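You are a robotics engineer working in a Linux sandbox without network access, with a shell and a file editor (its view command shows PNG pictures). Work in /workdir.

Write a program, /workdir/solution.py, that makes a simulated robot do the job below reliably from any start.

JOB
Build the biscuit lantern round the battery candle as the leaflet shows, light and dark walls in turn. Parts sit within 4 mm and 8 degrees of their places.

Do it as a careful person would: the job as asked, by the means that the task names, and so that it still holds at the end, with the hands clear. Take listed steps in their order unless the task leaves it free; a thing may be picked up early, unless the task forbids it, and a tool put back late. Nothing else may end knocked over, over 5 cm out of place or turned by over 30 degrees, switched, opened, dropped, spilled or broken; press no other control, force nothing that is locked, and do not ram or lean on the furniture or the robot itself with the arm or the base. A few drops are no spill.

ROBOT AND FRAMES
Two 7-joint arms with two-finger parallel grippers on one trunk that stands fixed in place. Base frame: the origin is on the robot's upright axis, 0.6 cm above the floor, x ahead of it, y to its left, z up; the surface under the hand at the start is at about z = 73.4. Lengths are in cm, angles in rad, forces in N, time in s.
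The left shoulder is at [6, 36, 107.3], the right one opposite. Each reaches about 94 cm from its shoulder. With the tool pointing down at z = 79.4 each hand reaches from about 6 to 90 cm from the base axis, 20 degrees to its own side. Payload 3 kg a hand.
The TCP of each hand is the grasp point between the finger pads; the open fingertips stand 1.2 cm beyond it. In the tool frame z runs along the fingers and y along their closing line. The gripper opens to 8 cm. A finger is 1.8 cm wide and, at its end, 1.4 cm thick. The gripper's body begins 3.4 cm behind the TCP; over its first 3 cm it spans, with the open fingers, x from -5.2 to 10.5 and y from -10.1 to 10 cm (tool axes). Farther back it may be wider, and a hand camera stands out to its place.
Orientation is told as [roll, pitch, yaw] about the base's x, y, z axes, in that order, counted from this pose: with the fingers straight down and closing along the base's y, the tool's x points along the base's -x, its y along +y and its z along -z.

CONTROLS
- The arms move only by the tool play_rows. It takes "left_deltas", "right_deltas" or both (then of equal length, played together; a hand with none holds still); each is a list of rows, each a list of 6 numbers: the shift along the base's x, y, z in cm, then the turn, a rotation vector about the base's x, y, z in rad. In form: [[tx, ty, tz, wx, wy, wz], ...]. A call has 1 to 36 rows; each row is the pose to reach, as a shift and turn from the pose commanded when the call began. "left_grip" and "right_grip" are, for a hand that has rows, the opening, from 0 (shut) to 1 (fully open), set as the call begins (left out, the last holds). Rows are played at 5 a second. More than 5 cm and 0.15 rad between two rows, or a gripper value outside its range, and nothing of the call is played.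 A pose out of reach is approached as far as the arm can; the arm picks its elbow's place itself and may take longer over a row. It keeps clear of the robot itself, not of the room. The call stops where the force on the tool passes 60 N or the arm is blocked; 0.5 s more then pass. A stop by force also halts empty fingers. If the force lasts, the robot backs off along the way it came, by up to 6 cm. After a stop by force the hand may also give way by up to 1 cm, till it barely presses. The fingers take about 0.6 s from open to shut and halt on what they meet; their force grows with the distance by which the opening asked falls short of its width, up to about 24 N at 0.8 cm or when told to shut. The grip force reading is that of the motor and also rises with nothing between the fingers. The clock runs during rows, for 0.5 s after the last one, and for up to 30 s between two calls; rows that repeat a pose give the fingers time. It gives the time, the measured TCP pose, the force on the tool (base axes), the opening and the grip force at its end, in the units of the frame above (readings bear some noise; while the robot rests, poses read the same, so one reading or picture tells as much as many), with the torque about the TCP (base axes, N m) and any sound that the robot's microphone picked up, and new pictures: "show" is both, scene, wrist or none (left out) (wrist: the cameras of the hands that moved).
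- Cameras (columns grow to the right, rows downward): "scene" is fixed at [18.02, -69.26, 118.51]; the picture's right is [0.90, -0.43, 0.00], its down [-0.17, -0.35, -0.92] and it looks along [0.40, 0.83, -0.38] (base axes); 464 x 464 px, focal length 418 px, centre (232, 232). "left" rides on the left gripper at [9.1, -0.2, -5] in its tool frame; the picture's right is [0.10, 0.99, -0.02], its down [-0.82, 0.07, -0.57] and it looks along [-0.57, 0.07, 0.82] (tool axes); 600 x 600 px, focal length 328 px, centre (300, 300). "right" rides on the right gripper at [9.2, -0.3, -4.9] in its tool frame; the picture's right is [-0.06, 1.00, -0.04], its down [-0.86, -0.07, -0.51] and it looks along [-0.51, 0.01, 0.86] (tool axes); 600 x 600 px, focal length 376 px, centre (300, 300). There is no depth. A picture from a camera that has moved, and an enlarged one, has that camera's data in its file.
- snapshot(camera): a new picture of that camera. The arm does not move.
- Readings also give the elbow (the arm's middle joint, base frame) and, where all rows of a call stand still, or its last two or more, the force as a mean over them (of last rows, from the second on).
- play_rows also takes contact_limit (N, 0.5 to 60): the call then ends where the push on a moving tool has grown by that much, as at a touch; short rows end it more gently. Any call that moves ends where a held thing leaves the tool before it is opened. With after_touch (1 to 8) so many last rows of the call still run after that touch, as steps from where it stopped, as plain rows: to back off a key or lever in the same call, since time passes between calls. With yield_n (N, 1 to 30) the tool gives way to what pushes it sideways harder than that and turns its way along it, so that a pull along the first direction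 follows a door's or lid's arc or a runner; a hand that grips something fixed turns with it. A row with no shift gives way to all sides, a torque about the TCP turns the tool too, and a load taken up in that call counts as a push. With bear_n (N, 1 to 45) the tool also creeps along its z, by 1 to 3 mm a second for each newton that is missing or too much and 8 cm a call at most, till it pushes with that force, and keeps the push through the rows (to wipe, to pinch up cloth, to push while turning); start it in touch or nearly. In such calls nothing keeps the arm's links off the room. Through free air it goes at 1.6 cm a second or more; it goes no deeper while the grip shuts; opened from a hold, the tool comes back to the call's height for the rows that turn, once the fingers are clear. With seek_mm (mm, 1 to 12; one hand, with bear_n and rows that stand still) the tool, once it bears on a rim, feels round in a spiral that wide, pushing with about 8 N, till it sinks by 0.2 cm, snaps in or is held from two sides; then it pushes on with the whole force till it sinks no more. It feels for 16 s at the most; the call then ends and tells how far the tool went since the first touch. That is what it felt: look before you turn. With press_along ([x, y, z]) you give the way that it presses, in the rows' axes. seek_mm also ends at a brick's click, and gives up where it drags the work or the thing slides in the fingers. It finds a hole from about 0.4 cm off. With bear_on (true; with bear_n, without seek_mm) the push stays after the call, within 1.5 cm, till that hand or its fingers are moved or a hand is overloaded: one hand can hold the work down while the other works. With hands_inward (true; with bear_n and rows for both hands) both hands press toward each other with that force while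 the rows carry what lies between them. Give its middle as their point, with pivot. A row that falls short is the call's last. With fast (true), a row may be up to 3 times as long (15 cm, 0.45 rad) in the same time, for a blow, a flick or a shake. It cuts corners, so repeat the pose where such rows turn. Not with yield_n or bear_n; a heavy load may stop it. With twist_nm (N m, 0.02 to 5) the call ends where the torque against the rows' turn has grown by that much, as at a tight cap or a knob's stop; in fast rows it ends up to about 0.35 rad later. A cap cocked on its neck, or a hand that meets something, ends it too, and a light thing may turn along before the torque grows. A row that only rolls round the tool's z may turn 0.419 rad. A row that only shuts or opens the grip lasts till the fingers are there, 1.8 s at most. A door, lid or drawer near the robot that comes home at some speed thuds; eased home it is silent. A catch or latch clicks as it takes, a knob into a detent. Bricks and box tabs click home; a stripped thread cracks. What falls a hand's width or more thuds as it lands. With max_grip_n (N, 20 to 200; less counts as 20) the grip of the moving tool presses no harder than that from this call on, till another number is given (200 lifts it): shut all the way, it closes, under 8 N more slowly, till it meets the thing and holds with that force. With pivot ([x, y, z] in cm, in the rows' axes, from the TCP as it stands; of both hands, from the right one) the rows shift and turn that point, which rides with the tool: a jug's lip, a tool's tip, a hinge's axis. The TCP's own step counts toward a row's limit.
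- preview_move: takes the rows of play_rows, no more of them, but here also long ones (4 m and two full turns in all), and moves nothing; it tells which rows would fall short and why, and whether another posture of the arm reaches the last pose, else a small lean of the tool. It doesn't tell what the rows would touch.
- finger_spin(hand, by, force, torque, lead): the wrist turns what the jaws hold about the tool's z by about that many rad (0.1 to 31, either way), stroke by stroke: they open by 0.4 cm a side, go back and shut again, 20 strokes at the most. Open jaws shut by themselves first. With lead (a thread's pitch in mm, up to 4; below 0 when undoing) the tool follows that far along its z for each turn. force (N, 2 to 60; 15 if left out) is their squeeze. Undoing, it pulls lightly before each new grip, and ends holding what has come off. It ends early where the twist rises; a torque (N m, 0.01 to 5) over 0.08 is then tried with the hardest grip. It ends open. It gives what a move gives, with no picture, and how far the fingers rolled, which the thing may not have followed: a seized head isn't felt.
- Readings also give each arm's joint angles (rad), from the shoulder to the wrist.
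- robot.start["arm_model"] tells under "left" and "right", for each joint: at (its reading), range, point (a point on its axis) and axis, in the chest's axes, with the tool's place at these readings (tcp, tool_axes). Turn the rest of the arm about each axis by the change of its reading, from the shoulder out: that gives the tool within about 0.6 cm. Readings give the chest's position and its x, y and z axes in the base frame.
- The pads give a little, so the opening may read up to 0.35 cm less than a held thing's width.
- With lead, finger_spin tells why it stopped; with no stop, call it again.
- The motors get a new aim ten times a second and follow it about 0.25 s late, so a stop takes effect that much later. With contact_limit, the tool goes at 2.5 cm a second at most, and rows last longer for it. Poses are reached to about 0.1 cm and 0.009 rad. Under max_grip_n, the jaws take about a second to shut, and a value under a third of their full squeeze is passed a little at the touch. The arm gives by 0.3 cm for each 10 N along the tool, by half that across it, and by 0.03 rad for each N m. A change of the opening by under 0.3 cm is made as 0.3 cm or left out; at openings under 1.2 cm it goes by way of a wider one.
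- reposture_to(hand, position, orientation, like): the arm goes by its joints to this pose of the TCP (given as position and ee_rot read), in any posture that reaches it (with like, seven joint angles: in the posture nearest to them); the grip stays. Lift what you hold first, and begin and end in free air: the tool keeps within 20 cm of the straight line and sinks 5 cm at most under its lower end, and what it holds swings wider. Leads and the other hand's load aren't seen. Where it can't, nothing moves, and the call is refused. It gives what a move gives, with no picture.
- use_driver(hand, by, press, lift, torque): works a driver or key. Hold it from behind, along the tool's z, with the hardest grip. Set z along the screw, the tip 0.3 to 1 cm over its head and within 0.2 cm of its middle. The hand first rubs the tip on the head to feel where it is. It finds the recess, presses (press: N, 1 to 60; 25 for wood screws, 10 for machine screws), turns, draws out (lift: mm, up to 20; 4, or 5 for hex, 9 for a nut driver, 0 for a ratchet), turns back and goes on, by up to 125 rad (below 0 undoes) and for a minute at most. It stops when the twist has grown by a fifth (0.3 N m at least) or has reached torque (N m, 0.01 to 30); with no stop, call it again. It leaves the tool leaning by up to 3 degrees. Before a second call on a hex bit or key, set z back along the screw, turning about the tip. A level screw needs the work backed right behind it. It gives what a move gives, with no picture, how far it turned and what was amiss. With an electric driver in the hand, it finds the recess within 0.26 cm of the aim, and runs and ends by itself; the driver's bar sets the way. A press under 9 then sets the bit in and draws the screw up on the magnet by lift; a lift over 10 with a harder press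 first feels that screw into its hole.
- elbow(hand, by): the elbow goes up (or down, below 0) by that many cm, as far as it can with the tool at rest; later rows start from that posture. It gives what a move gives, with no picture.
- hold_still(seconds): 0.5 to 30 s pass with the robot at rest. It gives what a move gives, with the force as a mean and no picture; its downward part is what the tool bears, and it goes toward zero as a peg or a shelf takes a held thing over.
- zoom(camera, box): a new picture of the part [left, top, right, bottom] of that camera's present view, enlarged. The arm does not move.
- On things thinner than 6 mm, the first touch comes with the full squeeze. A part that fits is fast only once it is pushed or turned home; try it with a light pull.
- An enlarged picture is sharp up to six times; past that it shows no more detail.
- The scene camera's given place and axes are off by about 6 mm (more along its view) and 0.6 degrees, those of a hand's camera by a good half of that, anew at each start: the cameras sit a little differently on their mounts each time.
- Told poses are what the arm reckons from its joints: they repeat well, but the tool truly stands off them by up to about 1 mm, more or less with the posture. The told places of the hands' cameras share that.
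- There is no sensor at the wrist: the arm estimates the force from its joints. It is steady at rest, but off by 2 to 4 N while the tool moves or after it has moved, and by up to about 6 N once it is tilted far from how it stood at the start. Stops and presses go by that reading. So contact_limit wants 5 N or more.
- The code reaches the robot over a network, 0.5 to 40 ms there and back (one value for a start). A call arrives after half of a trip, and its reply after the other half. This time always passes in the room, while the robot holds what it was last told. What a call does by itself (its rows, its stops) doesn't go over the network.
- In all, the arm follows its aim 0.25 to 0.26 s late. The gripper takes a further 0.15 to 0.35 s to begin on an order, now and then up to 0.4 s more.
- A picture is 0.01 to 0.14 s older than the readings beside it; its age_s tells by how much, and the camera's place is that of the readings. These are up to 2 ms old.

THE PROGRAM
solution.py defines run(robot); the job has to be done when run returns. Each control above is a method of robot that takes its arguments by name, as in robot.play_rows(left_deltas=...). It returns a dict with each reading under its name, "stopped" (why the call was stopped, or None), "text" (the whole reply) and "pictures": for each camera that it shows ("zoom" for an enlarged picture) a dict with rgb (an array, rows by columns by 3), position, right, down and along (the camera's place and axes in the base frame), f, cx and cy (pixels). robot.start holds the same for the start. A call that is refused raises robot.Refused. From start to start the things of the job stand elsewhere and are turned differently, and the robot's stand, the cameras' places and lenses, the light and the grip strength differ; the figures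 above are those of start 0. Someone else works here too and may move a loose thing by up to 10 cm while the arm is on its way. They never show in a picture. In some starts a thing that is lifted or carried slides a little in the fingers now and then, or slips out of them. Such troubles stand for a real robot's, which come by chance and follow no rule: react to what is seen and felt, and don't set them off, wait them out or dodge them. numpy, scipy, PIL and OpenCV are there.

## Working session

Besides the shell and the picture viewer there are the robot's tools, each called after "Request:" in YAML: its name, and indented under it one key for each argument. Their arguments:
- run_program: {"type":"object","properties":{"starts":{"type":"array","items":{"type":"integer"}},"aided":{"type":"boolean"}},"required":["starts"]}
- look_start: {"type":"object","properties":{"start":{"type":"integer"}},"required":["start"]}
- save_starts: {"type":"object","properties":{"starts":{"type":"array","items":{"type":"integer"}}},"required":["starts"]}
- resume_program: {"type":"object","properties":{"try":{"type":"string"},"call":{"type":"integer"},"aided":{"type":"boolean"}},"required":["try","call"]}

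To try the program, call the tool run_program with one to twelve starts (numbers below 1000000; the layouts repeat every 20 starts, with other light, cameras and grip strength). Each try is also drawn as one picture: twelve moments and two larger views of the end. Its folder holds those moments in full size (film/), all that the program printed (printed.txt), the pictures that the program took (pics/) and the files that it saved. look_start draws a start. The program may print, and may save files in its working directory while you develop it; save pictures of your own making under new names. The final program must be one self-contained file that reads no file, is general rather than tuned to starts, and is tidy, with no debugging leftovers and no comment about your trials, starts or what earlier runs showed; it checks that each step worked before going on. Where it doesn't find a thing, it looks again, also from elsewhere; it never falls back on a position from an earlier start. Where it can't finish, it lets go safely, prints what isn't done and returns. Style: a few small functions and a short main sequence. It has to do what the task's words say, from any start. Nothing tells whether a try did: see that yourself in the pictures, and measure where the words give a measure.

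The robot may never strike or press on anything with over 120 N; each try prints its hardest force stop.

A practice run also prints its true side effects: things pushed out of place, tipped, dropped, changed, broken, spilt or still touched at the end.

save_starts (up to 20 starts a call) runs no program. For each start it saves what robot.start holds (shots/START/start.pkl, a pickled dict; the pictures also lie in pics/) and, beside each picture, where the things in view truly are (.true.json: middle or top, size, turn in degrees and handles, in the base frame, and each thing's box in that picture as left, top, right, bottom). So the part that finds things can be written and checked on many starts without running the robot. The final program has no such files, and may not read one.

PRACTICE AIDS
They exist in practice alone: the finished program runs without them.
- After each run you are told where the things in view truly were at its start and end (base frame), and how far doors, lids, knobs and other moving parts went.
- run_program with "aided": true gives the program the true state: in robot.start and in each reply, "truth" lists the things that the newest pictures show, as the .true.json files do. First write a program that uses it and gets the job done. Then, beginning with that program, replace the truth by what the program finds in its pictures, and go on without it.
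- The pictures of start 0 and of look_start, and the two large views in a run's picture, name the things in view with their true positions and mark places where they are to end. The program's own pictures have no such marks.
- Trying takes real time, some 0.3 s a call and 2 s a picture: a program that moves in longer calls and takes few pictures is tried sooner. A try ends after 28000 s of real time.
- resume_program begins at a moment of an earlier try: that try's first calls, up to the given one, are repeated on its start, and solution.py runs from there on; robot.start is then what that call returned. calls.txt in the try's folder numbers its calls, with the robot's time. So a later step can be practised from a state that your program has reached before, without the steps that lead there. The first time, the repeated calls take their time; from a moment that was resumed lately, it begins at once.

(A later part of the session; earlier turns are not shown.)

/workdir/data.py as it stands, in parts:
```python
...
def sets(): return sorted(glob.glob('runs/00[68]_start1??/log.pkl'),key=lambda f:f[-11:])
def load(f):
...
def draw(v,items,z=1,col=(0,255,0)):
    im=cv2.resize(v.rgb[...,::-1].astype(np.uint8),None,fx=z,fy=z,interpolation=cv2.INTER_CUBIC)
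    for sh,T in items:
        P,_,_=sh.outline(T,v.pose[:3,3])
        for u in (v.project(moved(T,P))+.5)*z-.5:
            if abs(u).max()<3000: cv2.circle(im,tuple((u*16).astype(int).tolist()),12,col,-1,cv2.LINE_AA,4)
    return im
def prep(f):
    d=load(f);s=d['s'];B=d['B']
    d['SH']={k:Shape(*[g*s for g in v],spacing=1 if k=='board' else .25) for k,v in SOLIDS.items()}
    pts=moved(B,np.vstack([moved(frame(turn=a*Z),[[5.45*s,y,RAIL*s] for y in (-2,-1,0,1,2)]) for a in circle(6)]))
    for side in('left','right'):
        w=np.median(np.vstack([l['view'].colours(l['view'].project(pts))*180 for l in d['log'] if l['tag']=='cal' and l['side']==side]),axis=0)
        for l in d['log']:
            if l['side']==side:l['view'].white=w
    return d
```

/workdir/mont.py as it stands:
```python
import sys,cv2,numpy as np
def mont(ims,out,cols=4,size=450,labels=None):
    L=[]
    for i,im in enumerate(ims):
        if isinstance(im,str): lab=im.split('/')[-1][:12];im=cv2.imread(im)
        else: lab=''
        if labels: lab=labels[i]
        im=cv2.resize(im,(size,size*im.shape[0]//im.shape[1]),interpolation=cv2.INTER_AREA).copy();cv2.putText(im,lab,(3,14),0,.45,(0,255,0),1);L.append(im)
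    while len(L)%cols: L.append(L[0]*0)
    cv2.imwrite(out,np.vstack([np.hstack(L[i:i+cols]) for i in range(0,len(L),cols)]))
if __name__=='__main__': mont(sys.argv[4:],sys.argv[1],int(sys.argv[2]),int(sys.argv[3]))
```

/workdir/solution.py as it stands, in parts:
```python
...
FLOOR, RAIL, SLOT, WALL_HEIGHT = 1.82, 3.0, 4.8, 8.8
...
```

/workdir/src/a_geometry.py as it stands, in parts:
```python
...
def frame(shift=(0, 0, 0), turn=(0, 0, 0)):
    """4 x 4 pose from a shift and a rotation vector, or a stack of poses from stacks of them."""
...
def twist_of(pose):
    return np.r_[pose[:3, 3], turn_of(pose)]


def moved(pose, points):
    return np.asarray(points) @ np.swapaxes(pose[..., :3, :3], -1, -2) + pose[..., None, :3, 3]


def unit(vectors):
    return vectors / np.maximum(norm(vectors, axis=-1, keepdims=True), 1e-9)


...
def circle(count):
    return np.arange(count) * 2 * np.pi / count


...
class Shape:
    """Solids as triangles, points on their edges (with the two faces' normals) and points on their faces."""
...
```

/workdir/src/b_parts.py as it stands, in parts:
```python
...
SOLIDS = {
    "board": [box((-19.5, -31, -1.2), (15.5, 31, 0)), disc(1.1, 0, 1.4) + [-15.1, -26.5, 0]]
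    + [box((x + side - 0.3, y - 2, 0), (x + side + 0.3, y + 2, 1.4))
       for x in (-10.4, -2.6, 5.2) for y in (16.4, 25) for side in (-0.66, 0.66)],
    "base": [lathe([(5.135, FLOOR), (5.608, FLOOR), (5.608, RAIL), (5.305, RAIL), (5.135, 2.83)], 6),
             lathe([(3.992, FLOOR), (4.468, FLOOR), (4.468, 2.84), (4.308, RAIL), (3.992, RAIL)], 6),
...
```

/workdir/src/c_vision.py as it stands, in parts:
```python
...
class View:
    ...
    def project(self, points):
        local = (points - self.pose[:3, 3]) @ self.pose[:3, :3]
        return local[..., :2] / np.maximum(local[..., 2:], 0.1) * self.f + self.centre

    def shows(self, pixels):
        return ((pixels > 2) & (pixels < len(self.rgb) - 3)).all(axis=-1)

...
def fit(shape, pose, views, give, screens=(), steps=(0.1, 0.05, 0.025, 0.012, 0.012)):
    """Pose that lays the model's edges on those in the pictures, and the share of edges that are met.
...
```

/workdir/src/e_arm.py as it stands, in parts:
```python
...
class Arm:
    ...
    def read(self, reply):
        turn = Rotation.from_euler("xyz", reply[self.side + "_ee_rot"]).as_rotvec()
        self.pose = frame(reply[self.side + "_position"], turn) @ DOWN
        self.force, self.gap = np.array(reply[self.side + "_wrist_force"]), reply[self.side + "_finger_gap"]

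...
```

View /workdir/v/a.jpg

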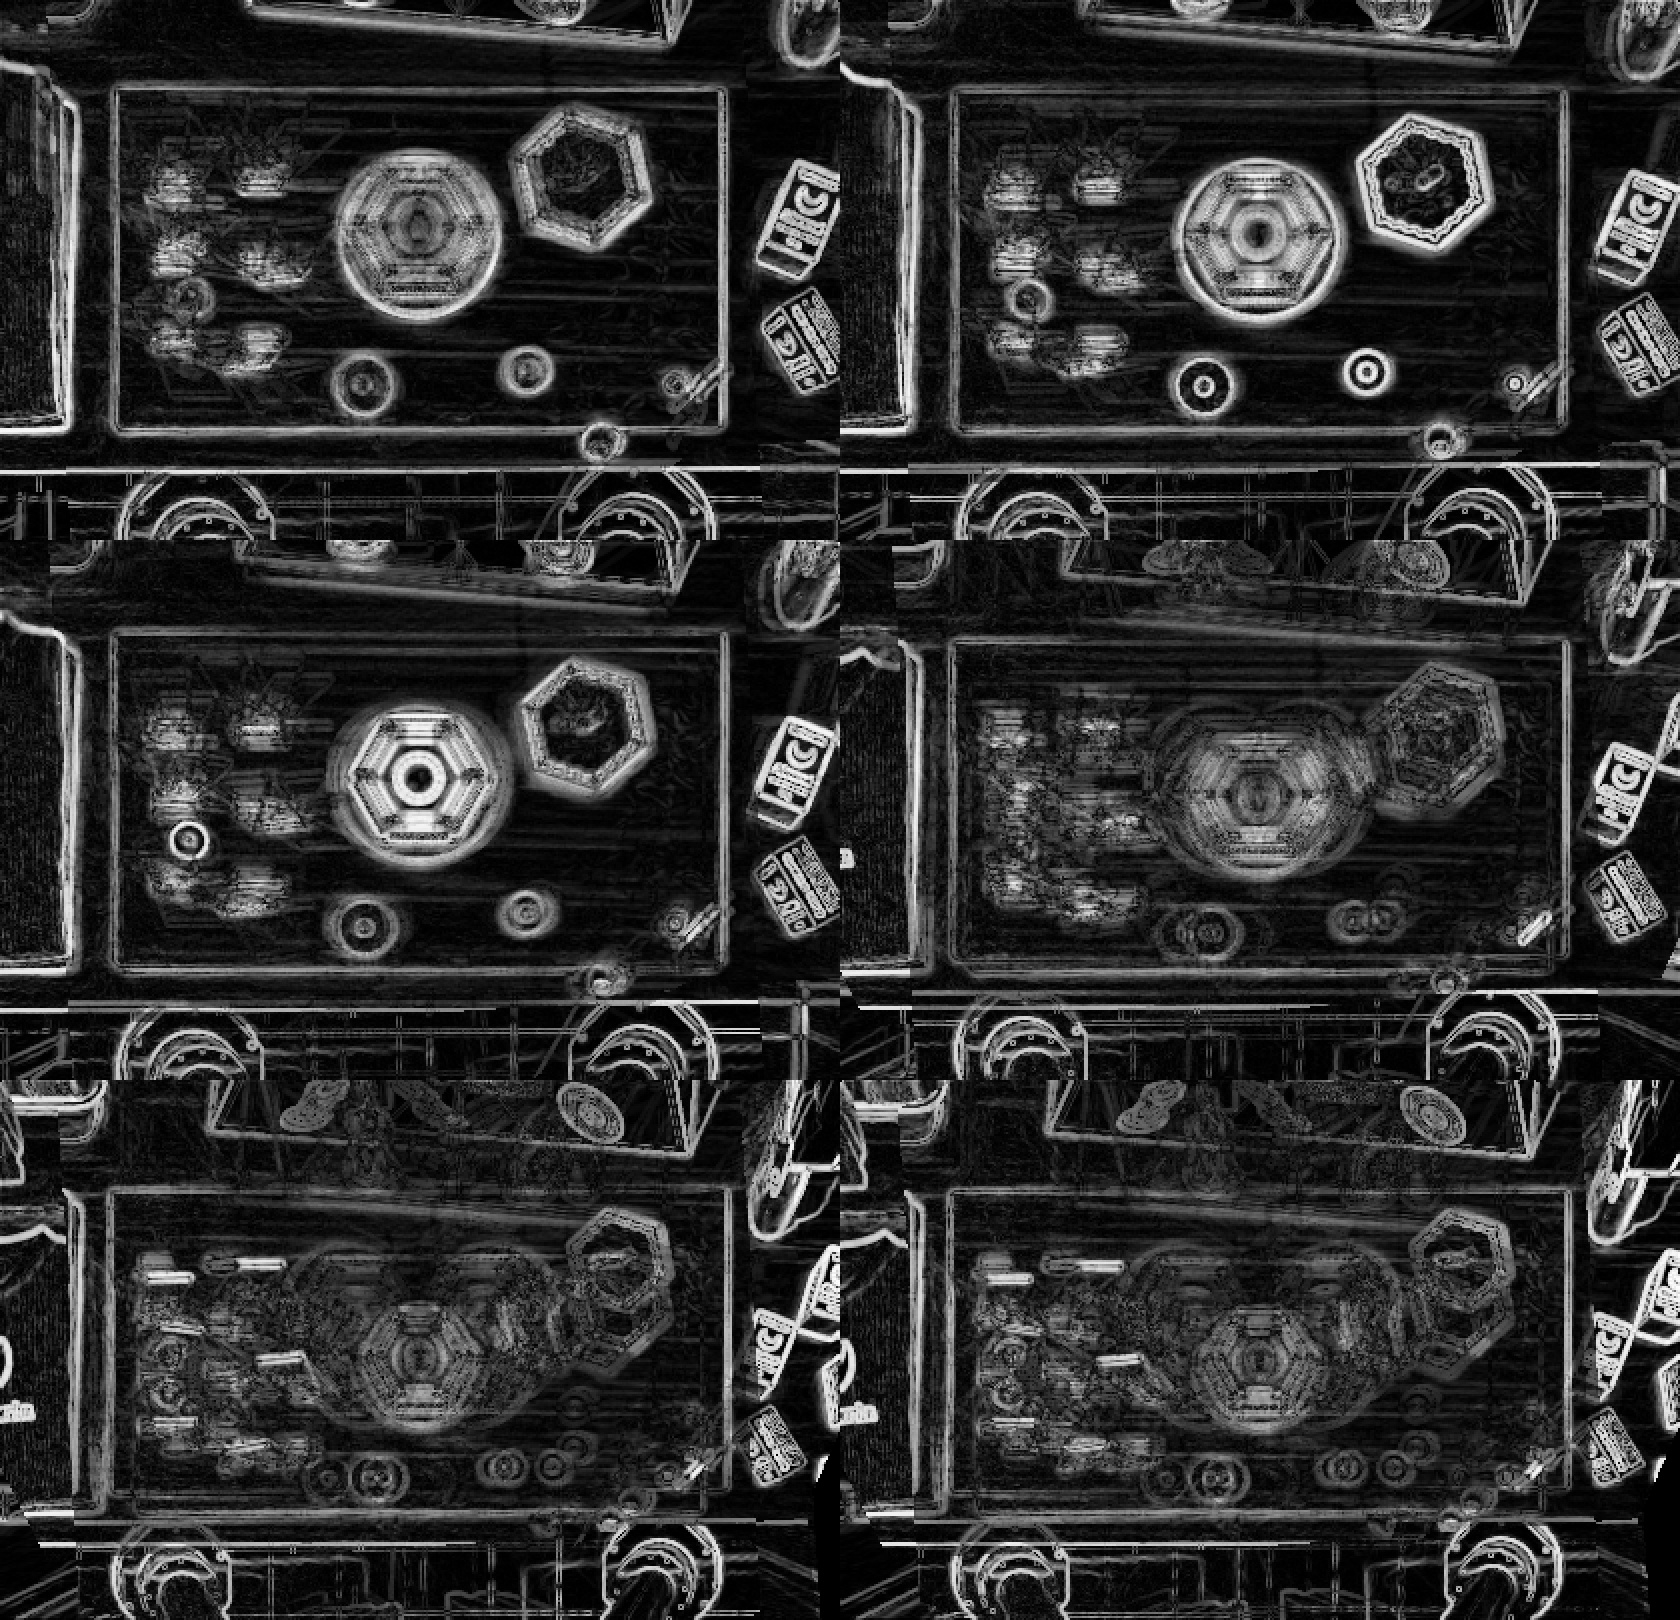

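```bash
cd /workdir && cat > src/d_find.py <<'E'


def alike(kind, colours, upness=1.0):
    """How near these colours are to that of the kind, on faces that look up by so much."""
    tone = np.log(colours + 0.02) @ [[0, 1, 0], [1, -1, 1], [0, 0, -1]] + 0.75 * (1 - upness) * X
    misses = (tone - TONES[kind]) / [0.55, 0.12, 0.14 + 0.12 * abs(TONES[kind][2])]
    return np.exp(-0.5 * np.sum(misses ** 2, axis=-1)).astype(np.float32)


def likeness(kind, shape, pose, views):
    """Share of the part's faces that show in its colour."""
    skin = shape.skin[shape.skin[:, 6] == 0]
    skin = skin[::1 + len(skin) // 300]
    points, normals = moved(pose, skin[:, :3]), skin[:, 3:6] @ pose[:3, :3].T
    met, seen = 0, 1e-9
    for view in views:
        sight, pixels = view.pose[:3, 3] - points, view.project(points)
        area = np.maximum(np.sum(normals * sight, axis=1), 0) / norm(sight, axis=1) ** 3 * view.shows(pixels)
        met, seen = met + area @ alike(kind, view.colours(pixels), normals[:, 2:]), seen + area.sum()
    return met / seen


class Survey:
    """Pictures laid over each other on level sheets above the board; things are sharp on the sheet at their height."""
    CELL = np.array([0.2, 0.2, 0.4])

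    def __init__(self, views, board):
        self.views, self.board = views, board
        self.grid = np.mgrid[-140:115, -200:200, 0:1].T[0].swapaxes(0, 1) * self.CELL
        self.sheet, self.stain = functools.cache(self.sheet), functools.cache(self.stain)

    def sheet(self, level):
        """Mean colours, and mean strength of edges in each of eight directions."""
        points = moved(self.board, self.grid + level * self.CELL * Z)
        colours, field, cover = 0, 0, 1e-12
        for view in self.views:
            pixels = view.project(points)
            flat = np.sqrt(view.colours(pixels))
            vivid = 2 * flat - 1.4 * flat.mean(axis=2, keepdims=True)
            slope = (cv2.Sobel(vivid, -1, 0, 1) + 1j * cv2.Sobel(vivid, -1, 1, 0)) / 4
            weight = view.shows(pixels) / np.sum((points - view.pose[:3, 3]) ** 2, axis=2) ** 2
            field = field - weight * np.sum(slope ** 2, axis=2) / (np.sum(abs(slope) ** 2, axis=2) + 0.07 ** 2)
            colours, cover = colours + weight[..., None] * flat, cover + weight
        edges = [(field / cover * np.exp(-1j * angle)).real.astype(np.float32) for angle in circle(8)]
        return (colours / cover[..., None]) ** 2, edges

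    def stain(self, level, kind):
        return alike(kind, self.sheet(level)[0])

    def match(self, kind, shape, rest):
        """How well the part's top outline and colour are met at each cell, with the part posed as rest."""
        point, along, _ = shape.outline(rest, 500 * Z)
        along = along @ rest[:3, :3].T
        edges = np.c_[moved(rest, point) / self.CELL, np.arctan2(along[:, 1], along[:, 0]) * 8 / np.pi]
        faces = moved(rest, shape.skin[shape.skin[:, 3:6] @ rest[2, :3] > 0.4, :3]) / self.CELL
        edges, faces = (np.rint(np.random.default_rng(0).permutation(a)[:n]).astype(int) for a, n in ((edges, 60), (faces, 20)))
        outline = sum(np.roll(self.sheet(level)[1][way % 8], (-i, -j), (0, 1)) for i, j, level, way in edges)
        colour = sum(np.roll(self.stain(level, kind), (-i, -j), (0, 1)) for i, j, level in faces)
        return outline / len(edges) * np.sqrt(colour / len(faces))

    def peaks(self, kind, shape, rests, count):
        """The best poses, one for a place, from among the rests at each cell."""
        scores = np.array([self.match(kind, shape, rest) for rest in rests])
        best = scores.max(axis=0)
        order = np.argsort(-(best * (best == ndimage.maximum_filter(best, 7))).ravel())[:count]
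        return [(best[i, j], self.board @ frame(self.grid[i, j]) @ rests[scores[:, i, j].argmax()])
                for i, j in zip(*np.unravel_index(order, best.shape))]


def rests(shape, tilts, headings, grounds):
    """Poses of a part that lies, with its middle over the origin, on grounds of these heights."""
    for tilt, heading, ground in itertools.product(tilts, headings, grounds):
        turned = frame(turn=heading * Z) @ frame(turn=tilt * X) @ frame(-shape.middle)
        yield frame((ground - moved(turned, shape.corners)[:, 2].min()) * Z) @ turned
E
sed -i '1i import functools' src/a_geometry.py
cat > t9.py <<'E'
from data import *
for f in sets():
    if sys.argv[1:] and f[-11:-8] not in sys.argv: continue
    d=prep(f);V=[l['view'] for l in d['log'] if l['tag']=='survey'];s=d['s'];t0=time.time()
    S=Survey(V,d['B'])
    for k in TONES:
        sh=d['SH'][k]
        if 'wall' in k or k=='crescent': R=list(rests(sh,[0],circle(24)/2,[0]))
        elif k=='roof': R=list(rests(sh,[0],circle(12)/6,[0]))
        else: R=list(rests(sh,[0],[0],[0,-1.2*s]))+list(rests(sh,[.3,.55],circle(4),[-1.2*s]))
        out=[]
        for sc,T in S.peaks(k,sh,R,8 if 'wall' in k else 3):
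            W=sorted([v for v in V if v.shows(v.project(T[:3,3]))],key=lambda v:norm(v.pose[:3,3]-T[:3,3]))[:5]
            tl=.01 if 'wall' in k or k in('crescent','roof') else .1
            T,q=fit(sh,T,W,[.25,.25,.15,tl,tl,.08]);lk=likeness(k,sh,T,W)
            e=min(norm(moved(T,[sh.middle])[0]-t['centre']) for t in d['parts'] if t['kind']==k)
            out.append(f"{'*' if e<.3 else '?' if e<1.5 else ' '}{sc*100:.0f}/{q*100:.0f}/{lk*100:.0f}")
        print(d['name'],k[:6].ljust(6),' '.join(out))
    print(time.time()-t0,file=sys.stderr)
E
export OMP_NUM_THREADS=1 OPENBLAS_NUM_THREADS=1; (python3 t9.py 100 101 103 104 105 106 107 108 > o1.txt 2>e1.txt &  python3 t9.py 109 110 111 113 114 115 116 117 118 > o2.txt 2>/dev/null; wait); cat e1.txt; cat o1.txt o2.txt | sort -k2,2 -s
```

```text
9.646111249923706
9.416465520858765
9.381741523742676
8.338363409042358
8.857259750366211
9.767287969589233
9.009275197982788
9.150952339172363
100 arch w *43/58/42 *41/56/42 *41/54/36  31/35/10  31/36/10  29/20/33  28/21/2  28/17/33
101 arch w *35/78/24 *33/79/34 *33/75/29  28/44/23  28/28/11  27/25/8  24/34/10  24/36/10
103 arch w *38/73/45 *37/72/41 *35/64/41  22/14/3  20/14/9  20/22/2  19/14/5  19/21/3
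104 arch w *56/74/45 *53/83/46 *53/78/44  41/24/32  32/80/9  30/24/15  29/24/29  29/14/23
105 arch w *38/63/39 *37/66/39 *33/68/37  25/17/3  25/15/3  24/28/1  17/20/1  16/17/1
106 arch w *37/70/18 *35/67/23  33/20/5  31/21/5 *31/62/18  31/22/4 *30/67/23  30/32/4
107 arch w *48/66/38 *46/67/43 *44/66/42  32/74/16  31/64/14  30/31/3  28/45/22  27/45/18
108 arch w *51/72/49 *46/74/45 *44/68/47  34/21/5 ?33/43/34  24/72/10  24/75/11  23/75/11
109 arch w  36/25/18  36/25/20 *35/67/29  34/78/15  34/26/17  33/80/16  32/17/29  32/17/17
110 arch w *51/73/34 *44/81/34 *42/70/26  35/18/7  28/12/3  25/10/1  24/24/11  23/29/4
111 arch w *55/86/45 *55/75/44 *54/81/43  31/18/19  31/80/10  30/74/10  29/26/28  28/71/11
113 arch w *39/62/47 *37/66/45 *32/69/45  28/44/33  23/19/6  22/36/8  21/40/8  21/18/5
114 arch w *37/60/25 *31/75/22 *30/68/22  25/26/6  23/27/6  22/16/5  21/24/6  20/36/21
115 arch w  49/29/45  46/28/43 *40/66/30 *39/72/33 *36/62/29  34/35/39  34/23/14  33/24/15
116 arch w *44/73/43 *43/73/50 *43/63/40  23/29/1  23/67/5  23/12/1  21/37/6  20/71/6
117 arch w *45/64/36 *42/65/44 *41/67/48  22/25/8  22/25/3  20/21/6  20/18/3  19/27/20
118 arch w *50/79/43 *49/78/43 *41/80/53 ?37/48/37  30/38/11  30/36/11  25/27/8  22/16/10
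100 candle *69/66/73  21/41/5  19/10/76
101 candle *51/83/58  23/28/61  20/23/61
103 candle *57/72/58  21/40/6  20/38/21
104 candle *63/84/76  22/21/75  22/40/4
105 candle *55/93/55 ?43/58/57  19/15/67
106 candle *44/69/43  26/19/56  20/37/13
107 candle *60/83/68  25/42/6  20/17/56
108 candle *56/83/69  19/11/72  18/41/6
109 candle *47/82/34  18/18/61  17/11/51
110 candle *39/71/45  19/42/3  18/44/13
111 candle *61/73/77  24/20/75  21/16/72
113 candle *64/82/76  20/43/8  19/42/7
114 candle *59/79/62  27/46/7  17/10/66
115 candle *55/77/43  22/21/73  18/15/59
116 candle *64/79/65  20/19/70  20/21/73
117 candle *61/71/71  20/15/73  20/40/5
118 candle *58/93/75  20/18/77  18/16/86
100 cresce *22/56/45  10/27/11  9/25/11
101 cresce *31/72/35  13/37/13  10/43/16
103 cresce *15/58/39  8/26/3  6/23/4
104 cresce *18/76/43 ?9/31/25  8/39/1
105 cresce *19/73/51  10/12/19  10/9/11
106 cresce *29/67/42  14/34/34  14/34/5
107 cresce *30/74/29  12/21/8  11/23/7
108 cresce *30/60/42  5/33/3  5/28/4
109 cresce *20/45/28  6/22/3  5/31/5
110 cresce *24/66/40  13/44/24  12/34/9
111 cresce *21/80/52  7/39/5  6/33/3
113 cresce *26/76/34  13/26/0  10/11/16
114 cresce *18/72/49  7/30/6  5/44/9
115 cresce *30/70/37  8/34/5  7/33/7
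116 cresce *28/66/39  10/34/7  10/40/1
117 cresce *28/70/44  10/31/8  9/30/9
118 cresce *30/79/53  9/37/11  8/46/7
100 dome   *29/66/60  8/27/3  7/37/2
101 dome   *53/80/57  8/13/27  8/16/27
103 dome   *38/63/57  5/14/1  4/25/4
104 dome   *46/81/60  8/30/4  8/45/3
105 dome   *53/80/74  6/16/17  4/29/3
106 dome   *30/74/44  5/32/1  4/33/1
107 dome   *48/75/57  10/20/29  9/30/23
108 dome   *50/84/78  12/13/53  12/25/4
109 dome   ?31/39/34  13/21/50  12/22/43
110 dome   *45/74/57  4/35/2  3/31/2
111 dome   *18/51/33  13/42/6  11/37/7
113 dome   *55/83/80  13/25/16  8/18/19
114 dome   *52/72/64  7/26/12  6/19/10
115 dome   *53/86/52  17/34/16  10/27/12
116 dome   *51/65/66  5/23/9  4/17/2
117 dome   *40/66/69  11/14/21  10/13/24
118 dome   *51/85/69  10/40/3  9/13/26
100 large  *60/72/66  22/22/43  18/20/41
101 large  *53/83/55  22/39/51  18/32/51
103 large  *42/70/43  13/26/15  12/27/15
104 large  *55/57/54  19/36/20  18/31/13
105 large  *39/68/40  11/26/25  10/29/13
106 large  *35/78/29  13/24/5  11/31/8
107 large  *42/78/37  15/37/22  15/35/20
108 large  *56/79/69  19/32/37  18/25/12
109 large  *52/82/48  28/27/18  22/30/51
110 large  *43/73/40  13/26/5  12/29/3
111 large  *58/79/71  22/43/44  19/30/14
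113 large  *54/80/63  16/31/9  15/22/29
114 large  *55/77/67  12/17/35  12/21/5
115 large  *50/84/45  24/31/15  20/35/23
116 large  *47/83/49  14/30/16  13/29/14
117 large  *43/74/49  14/28/28  14/26/28
118 large  *61/87/73  21/41/18  18/48/9
100 roof   *47/69/77 *30/68/77  21/40/26
101 roof   *47/82/62 ?27/28/59  26/42/57
103 roof   *41/65/51  17/35/24  16/32/19
104 roof   *42/81/66  32/47/24  29/55/25
105 roof   *43/81/66 ?22/36/63  21/36/25
106 roof   *38/73/56  24/35/23  23/32/23
107 roof   *37/74/48  23/36/19 *23/74/48
108 roof   *42/70/62 *23/70/61  20/39/28
109 roof   *41/80/49 *25/81/49  20/32/23
110 roof   *37/71/52  26/47/19  25/54/21
111 roof   *44/83/76  28/44/24 ?27/40/68
113 roof   *40/79/58  21/32/28  21/35/28
114 roof   *47/75/68 ?29/35/61 ?23/37/61
115 roof   *47/87/61  29/37/25  26/38/28
116 roof   *41/80/63  23/39/25  23/32/30
117 roof   *43/78/65  20/29/27  18/39/34
118 roof   *50/87/79  29/42/31  29/55/29
100 small  *66/47/68  25/20/40  25/26/47
101 small  *64/87/67  26/28/36  26/26/33
103 small  *56/62/58  20/27/26  18/21/31
104 small  *58/83/64  31/29/48  20/29/62
105 small  *59/79/70  22/29/39  19/26/58
106 small  *50/80/51  23/30/26  18/27/47
107 small  *48/81/53  24/33/26  20/29/43
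108 small  *64/70/66  21/27/39  20/25/36
109 small  *54/79/49  21/26/26  16/22/41
110 small  *55/68/55  27/28/35  19/23/44
111 small  *63/88/68  26/31/42  21/30/69
113 small  *48/79/58  20/24/32  18/26/36
114 small  *59/81/66  21/24/36  20/24/64
115 small  *56/90/60  25/29/34  23/29/30
116 small  *58/87/63  25/31/44  20/30/60
117 small  *55/70/65  24/24/43  23/27/42
118 small  *61/90/71  28/31/51  26/29/46
100 star w *60/71/57 *57/63/61 *55/60/57  41/27/53  35/26/21  34/17/45  33/38/29  32/36/27
101 star w *53/75/44 *53/71/44 *47/75/39  39/23/24  32/78/21  32/28/24  29/24/32  29/26/25
103 star w *55/77/61 *51/65/57 *51/65/50  28/18/20  22/32/13  22/16/21  21/21/27  21/31/27
104 star w *71/81/58 *68/80/56 *66/80/68  33/20/33  33/17/33  31/25/27  31/19/33  30/23/25
105 star w *57/69/55 *54/71/53 *49/75/60  34/27/3  32/30/25  30/33/24  30/34/24  27/14/24
106 star w *50/70/28 *47/66/27 *43/63/29  42/67/29  36/21/28  36/21/16  36/62/20  32/70/18
107 star w *55/65/50 *54/73/46 *51/70/45  35/26/37  32/24/28  30/28/7  29/38/36  28/30/41
108 star w *64/78/57 *55/73/59 *53/76/64  27/27/19  25/25/18  19/15/24  18/16/31  18/24/41
109 star w *45/79/31 *44/80/28  39/20/23 *38/79/30  38/20/25  27/16/33  27/19/33  27/25/13
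110 star w *61/75/41 *58/80/45 *58/73/41  34/68/23  34/23/27  29/73/21  28/24/26  26/23/21
111 star w *64/81/54 *61/71/60 *59/75/59  38/24/39  37/30/42  34/22/22  33/17/22  31/23/25
113 star w *50/70/55 *50/75/61 *45/72/55  31/27/29  28/24/17  27/17/30  22/18/27  22/17/20
114 star w *44/61/35 *43/72/41 *43/67/37  25/21/15  23/18/25  22/21/41  22/26/43  22/60/15
115 star w *54/69/40 *54/76/37 *53/72/36  33/24/17  33/27/16  32/19/32  31/27/16  28/29/11
116 star w *63/71/65 *59/67/58 *59/66/64  31/21/24  31/24/28  29/23/20  28/26/21  28/18/27
117 star w *59/68/51 *50/65/60 *47/62/47  29/19/31  27/26/16  26/27/14  25/19/27  23/64/15
118 star w *63/80/65 *61/80/53 *56/78/55  34/26/22  34/24/22  32/39/16  29/21/31  28/35/15
```

```bash
cd /workdir && cat > t4.py <<'E'
from data import *
def tone(c): c=np.log(c+.02);return np.stack([c[...,1],c[...,0]-c[...,1],c[...,1]-c[...,2]],-1)
rows=[]
for f in sets():
    d=prep(f);B,s=d['B'],d['s'];sh=d['SH']
    for side in ('left','right'):
        C={}
        for l in d['log']:
            v=l['view']
            if l['side']!=side: continue
            if l['tag']=='cal':
                Q=moved(B,np.array([[3.1*np.cos(a),3.1*np.sin(a),1.82] for a in circle(12)])*s);C.setdefault('floor',[]).append(np.median(tone(v.colours(v.project(Q))),0))
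            if l['tag']!='survey': continue
            for t in d['parts']:
                if t['tilt']: continue
                k=sh[t['kind']].skin;k=k[k[:,6]==0];Q=moved(t['pose'],k[:,:3]);N=k[:,3:6]@t['pose'][:3,:3].T
                ok=(np.sum(N*unit(v.pose[:3,3]-Q),1)>.3)&v.shows(v.project(Q))
                for nm,m in (('top',N[:,2]>.6),('side',N[:,2]<.6)):
                    if (ok&m).sum()>10: C.setdefault(t['kind']+' '+nm,[]).append(np.median(tone(v.colours(v.project(Q[ok&m]))),0))
            w=v.white
        C={k:np.median(x,0) for k,x in C.items()};rows.append(C)
        if side=='left': print(d['name'],w.astype(int),*[C[k] for k in('floor','star wall top','star wall side','arch wall top','arch wall side')])
pickle.dump(rows,open('tones.pkl','wb'))
E
python3 t4.py
```

```text
100 [164 167 164] [-0.64  0.27  0.62] [-0.22  0.17  0.6 ] [-0.85  0.23  0.68] [-1.28  0.33  0.45] [-1.95  0.38  0.59]
101 [172 168 156] [-0.64  0.32  0.84] [-0.11  0.12  0.65] [-0.99  0.21  0.8 ] [-0.94  0.28  0.46] [-1.63  0.36  0.66]
103 [170 151 150] [-0.6   0.24  0.63] [-0.22  0.17  0.49] [-0.97  0.26  0.56] [-1.18  0.33  0.31] [-2.01  0.45  0.41]
104 [172 178 176] [-0.63  0.27  0.62] [-0.2   0.26  0.61] [-0.97  0.35  0.78] [-1.26  0.44  0.42] [-1.91  0.54  0.56]
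105 [172 182 192] [-0.63  0.25  0.65] [-0.26  0.16  0.49] [-0.95  0.22  0.54] [-1.18  0.3   0.31] [-1.84  0.37  0.4 ]
106 [151 148 152] [-0.63  0.25  0.74] [-0.04  0.13  0.81] [-0.74  0.22  1.02] [-1.05  0.32  0.62] [-1.78  0.43  0.96]
107 [207 206 182] [-0.61  0.26  0.68] [-0.31  0.24  0.44] [-1.14  0.34  0.55] [-1.43  0.42  0.3 ] [-2.    0.5   0.48]
108 [181 186 169] [-0.71  0.27  0.75] [-0.24  0.22  0.47] [-0.97  0.29  0.57] [-1.14  0.37  0.31] [-1.92  0.45  0.47]
109 [166 174 155] [-0.59  0.28  0.5 ] [-0.23  0.33  0.39] [-1.05  0.42  0.51] [-1.14  0.5   0.21] [-1.87  0.6   0.37]
110 [148 137 132] [-0.59  0.25  0.68] [0.01 0.16 0.72] [-0.78  0.26  0.88] [-1.04  0.36  0.54] [-1.83  0.48  0.77]
111 [174 183 156] [-0.62  0.25  0.64] [-0.27  0.28  0.55] [-0.96  0.35  0.68] [-1.26  0.45  0.39] [-1.85  0.52  0.62]
113 [195 197 179] [-0.62  0.27  0.54] [-0.24  0.18  0.47] [-0.92  0.27  0.54] [-1.29  0.34  0.3 ] [-1.9   0.42  0.43]
114 [176 166 147] [-0.68  0.28  0.67] [-0.27  0.08  0.57] [-1.07  0.15  0.74] [-1.27  0.24  0.42] [-1.99  0.35  0.67]
115 [191 185 170] [-0.58  0.27  0.65] [-0.21  0.33  0.56] [-0.96  0.44  0.71] [-1.24  0.55  0.33] [-1.84  0.64  0.52]
116 [186 181 182] [-0.6   0.21  0.61] [-0.3   0.21  0.56] [-1.07  0.28  0.71] [-1.1   0.35  0.36] [-1.76  0.43  0.53]
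117 [173 161 155] [-0.62  0.28  0.89] [-0.13  0.16  0.58] [-0.88  0.23  0.72] [-1.25  0.33  0.46] [-1.76  0.38  0.67]
118 [206 192 179] [-0.61  0.27  0.69] [-0.22  0.22  0.59] [-1.06  0.32  0.8 ] [-1.3   0.41  0.39] [-2.06  0.54  0.65]
```

View /workdir/v/survey109.png

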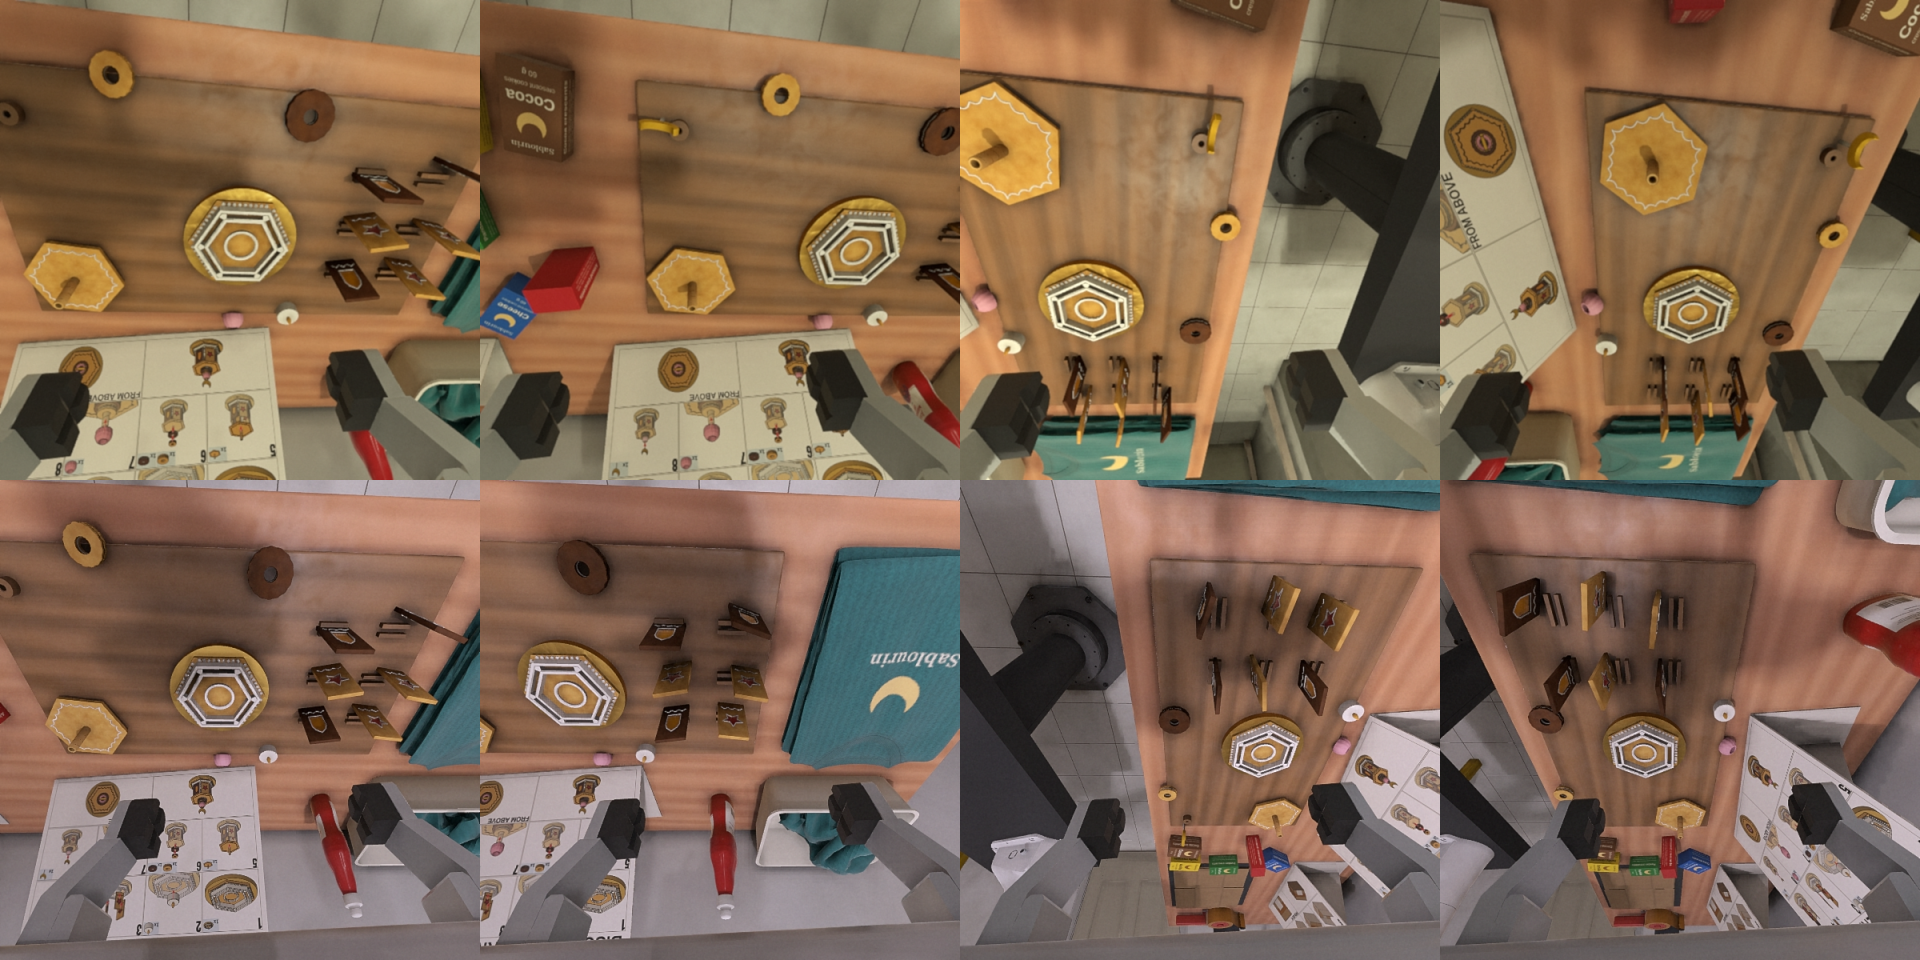

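```bash
cd /workdir && cat > t10.py <<'E'
from data import *
for f in sets():
    if f[-11:-8] not in ('106','109','114','115'): continue
    d=load(f);B,s=d['B'],d['s']
    pts=moved(B,np.vstack([moved(frame(turn=a*Z),[[5.45*s,y,RAIL*s] for y in (-2,-1,0,1,2)]) for a in circle(6)]))
    for side in ('left','right'):
      for tag in ('first','cal','survey'):
        print(d['name'],side,tag,[np.median(l['view'].colours(l['view'].project(pts))*180,axis=0).astype(int).tolist() for l in d['log'] if l['tag']==tag and l['side']==side])
E
python3 t10.py
```

```text
106 left first [[174, 179, 170]]
106 left cal [[139, 137, 141], [143, 140, 143], [179, 178, 187], [134, 132, 135], [172, 171, 180], [142, 139, 143]]
106 left survey [[189, 195, 182], [181, 190, 180], [191, 200, 190], [190, 198, 189]]
106 right first [[231, 245, 236]]
106 right cal [[164, 169, 177], [184, 189, 201], [194, 198, 212], [134, 134, 139], [205, 209, 223], [165, 168, 172]]
106 right survey [[204, 219, 213], [215, 229, 222], [207, 221, 214], [211, 226, 211]]
109 left first [[227, 214, 218]]
109 left cal [[158, 165, 147], [165, 172, 153], [226, 241, 221], [155, 161, 144], [197, 210, 190], [154, 161, 143]]
109 left survey [[208, 195, 201], [219, 206, 212], [237, 224, 227], [211, 201, 204]]
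109 right first [[220, 212, 181]]
109 right cal [[184, 190, 161], [201, 209, 181], [221, 230, 200], [160, 164, 138], [227, 237, 205], [167, 170, 144]]
109 right survey [[219, 213, 181], [211, 203, 173], [253, 246, 210], [210, 203, 174]]
114 left first [[186, 193, 177]]
114 left cal [[145, 136, 120], [153, 143, 126], [187, 178, 162], [165, 154, 136], [202, 193, 175], [159, 149, 131]]
114 left survey [[159, 166, 150], [169, 176, 162], [174, 181, 165], [180, 187, 172]]
114 right first [[187, 180, 174]]
114 right cal [[158, 153, 139], [196, 190, 177], [184, 179, 166], [177, 171, 158], [199, 192, 180], [174, 168, 154]]
114 right survey [[197, 189, 185], [203, 196, 191], [194, 185, 180], [201, 193, 188]]
115 left first [[240, 212, 210]]
115 left cal [[178, 173, 157], [186, 180, 165], [212, 207, 197], [190, 184, 167], [214, 210, 197], [179, 174, 158]]
115 left survey [[225, 196, 198], [228, 203, 206], [232, 206, 209], [243, 216, 220]]
115 right first [[250, 241, 225]]
115 right cal [[218, 218, 200], [236, 238, 222], [255, 254, 242], [190, 190, 170], [255, 254, 245], [223, 223, 206]]
115 right survey [[254, 251, 239], [244, 233, 221], [220, 211, 201], [245, 238, 225]]
```

```bash
cd /workdir
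python3 - <<'E'
s=open('data.py').read()
s=s[:s.index("    for side in('left','right'):\n        w=")]+'''    for side in('left','right'):
      for tag in ('cal','survey'):
        w=np.percentile(np.vstack([l['view'].colours(l['view'].project(pts))*180 for l in d['log'] if l['tag']==tag and l['side']==side]),75,axis=0)
        for l in d['log']:
            if l['side']==side and (l['tag'] in('survey','first'))==(tag=='survey'):l['view'].white=w
    return d
'''
open('data.py','w').write(s)
E
python3 t4.py >/dev/null; python3 - <<'E'
import pickle,numpy as np
np.set_printoptions(precision=2,suppress=True)
R=pickle.load(open('/workdir/tones.pkl','rb'))
for k in R[1]:
    a=np.array([r[k] for r in R if k in r]);print(k,np.median(a,0),a.std(0))
E
```

```text
floor [-0.63  0.26  0.66] [0.14 0.03 0.09]
candle top [-0.11  0.01  0.02] [0.11 0.01 0.02]
candle side [-1.03  0.09  0.12] [0.15 0.04 0.03]
star wall side [-1.17  0.29  0.72] [0.08 0.04 0.12]
arch wall side [-2.05  0.45  0.55] [0.12 0.07 0.11]
star wall top [-0.37  0.2   0.54] [0.04 0.03 0.08]
arch wall top [-1.29  0.34  0.36] [0.11 0.05 0.08]
roof top [-0.4   0.21  0.61] [0.07 0.03 0.08]
roof side [-1.02  0.25  0.57] [0.11 0.03 0.07]
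large ring top [-1.32  0.39  0.41] [0.1  0.06 0.07]
dome top [-0.56  0.29 -0.06] [0.12 0.03 0.08]
dome side [-1.09  0.34 -0.05] [0.16 0.03 0.09]
crescent top [-0.44  0.17  1.  ] [0.22 0.04 0.28]
crescent side [-0.8   0.23  1.18] [0.17 0.05 0.32]
large ring side [-1.77  0.33  0.31] [0.35 0.1  0.07]
```

```bash
cd /workdir && python3 - <<'E'
s=open('src/b_parts.py').read()
s=s[:s.index('TONES =')]+'''TONES = {"base": (-0.1, 0.02, 0.02), "candle": (-0.15, 0.04, 0.04), "star wall": (-0.39, 0.24, 0.63),
         "arch wall": (-1.29, 0.39, 0.45), "roof": (-0.4, 0.22, 0.61), "large ring": (-1.3, 0.39, 0.41),
         "small ring": (-0.34, 0.22, 0.62), "dome": (-0.52, 0.31, -0.06), "crescent": (-0.3, 0.2, 1.12)}
'''
open('src/b_parts.py','w').write(s)
E
cat > t10.py <<'E'
from data import *
ims=[];B=[]
for f in sets()[:6]:
    d=prep(f);s=d['s']
    for k in ('star wall','arch wall'):
        L=[l for l in d['log'] if l['tag']==k][:2]
        t=min(d['parts'],key=lambda t:norm(np.array(t['centre'])-L[0]['centre']))
        T,q=fit(d['SH'][k],t['pose'],[l['view'] for l in L],[.2,.2,.05,.01,.01,.05]);v=L[0]['view']
        sg=np.sign(moved(inv(T),[v.pose[:3,3]])[0,1])
        x,z=np.meshgrid(np.arange(-2.5,2.5,.025),np.arange(9,0,-.025))
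        c=v.colours(v.project(moved(T,np.stack([x,0*x+.33*sg,z],-1)*s)))
        im=np.clip(c**.7*300,0,255).astype(np.uint8)[...,::-1].copy();im[::40,:12]=255;ims.append(im)
    V=[l['view'] for l in d['log'] if l['tag']=='survey']
    T,q=fit(d['SH']['board'],d['B'],V,[.2,.2,.01,.001,.001,.01]);print(twist_of(inv(d['B'])@T),q)
    for k,i in (('crescent topper',0),('star wall',1)):
        B.append(cv2.resize(draw([l for l in d['log'] if l['tag']==k][i]['view'],[(Shape(*[g*s for g in SOLIDS['board'][1:]]),T),(d['SH']['board'],T)]),(400,400)))
cv2.imwrite('v/a.jpg',np.vstack([np.hstack(ims[:8]),np.hstack(B[:4]),np.hstack(B[4:8])]))
E
python3 t10.py
```

```text
[-0.06  0.07 -0.02  0.    0.    0.  ] 0.33754948
[-0.04  0.06 -0.02  0.    0.    0.  ] 0.44840363
[-0.05  0.05 -0.01  0.    0.   -0.  ] 0.28780496
[-0.05  0.02 -0.02  0.    0.    0.  ] 0.43126115
[-0.05 -0.02 -0.01  0.    0.   -0.  ] 0.39216855
[-0.01  0.03 -0.01 -0.   -0.    0.  ] 0.33451357
```

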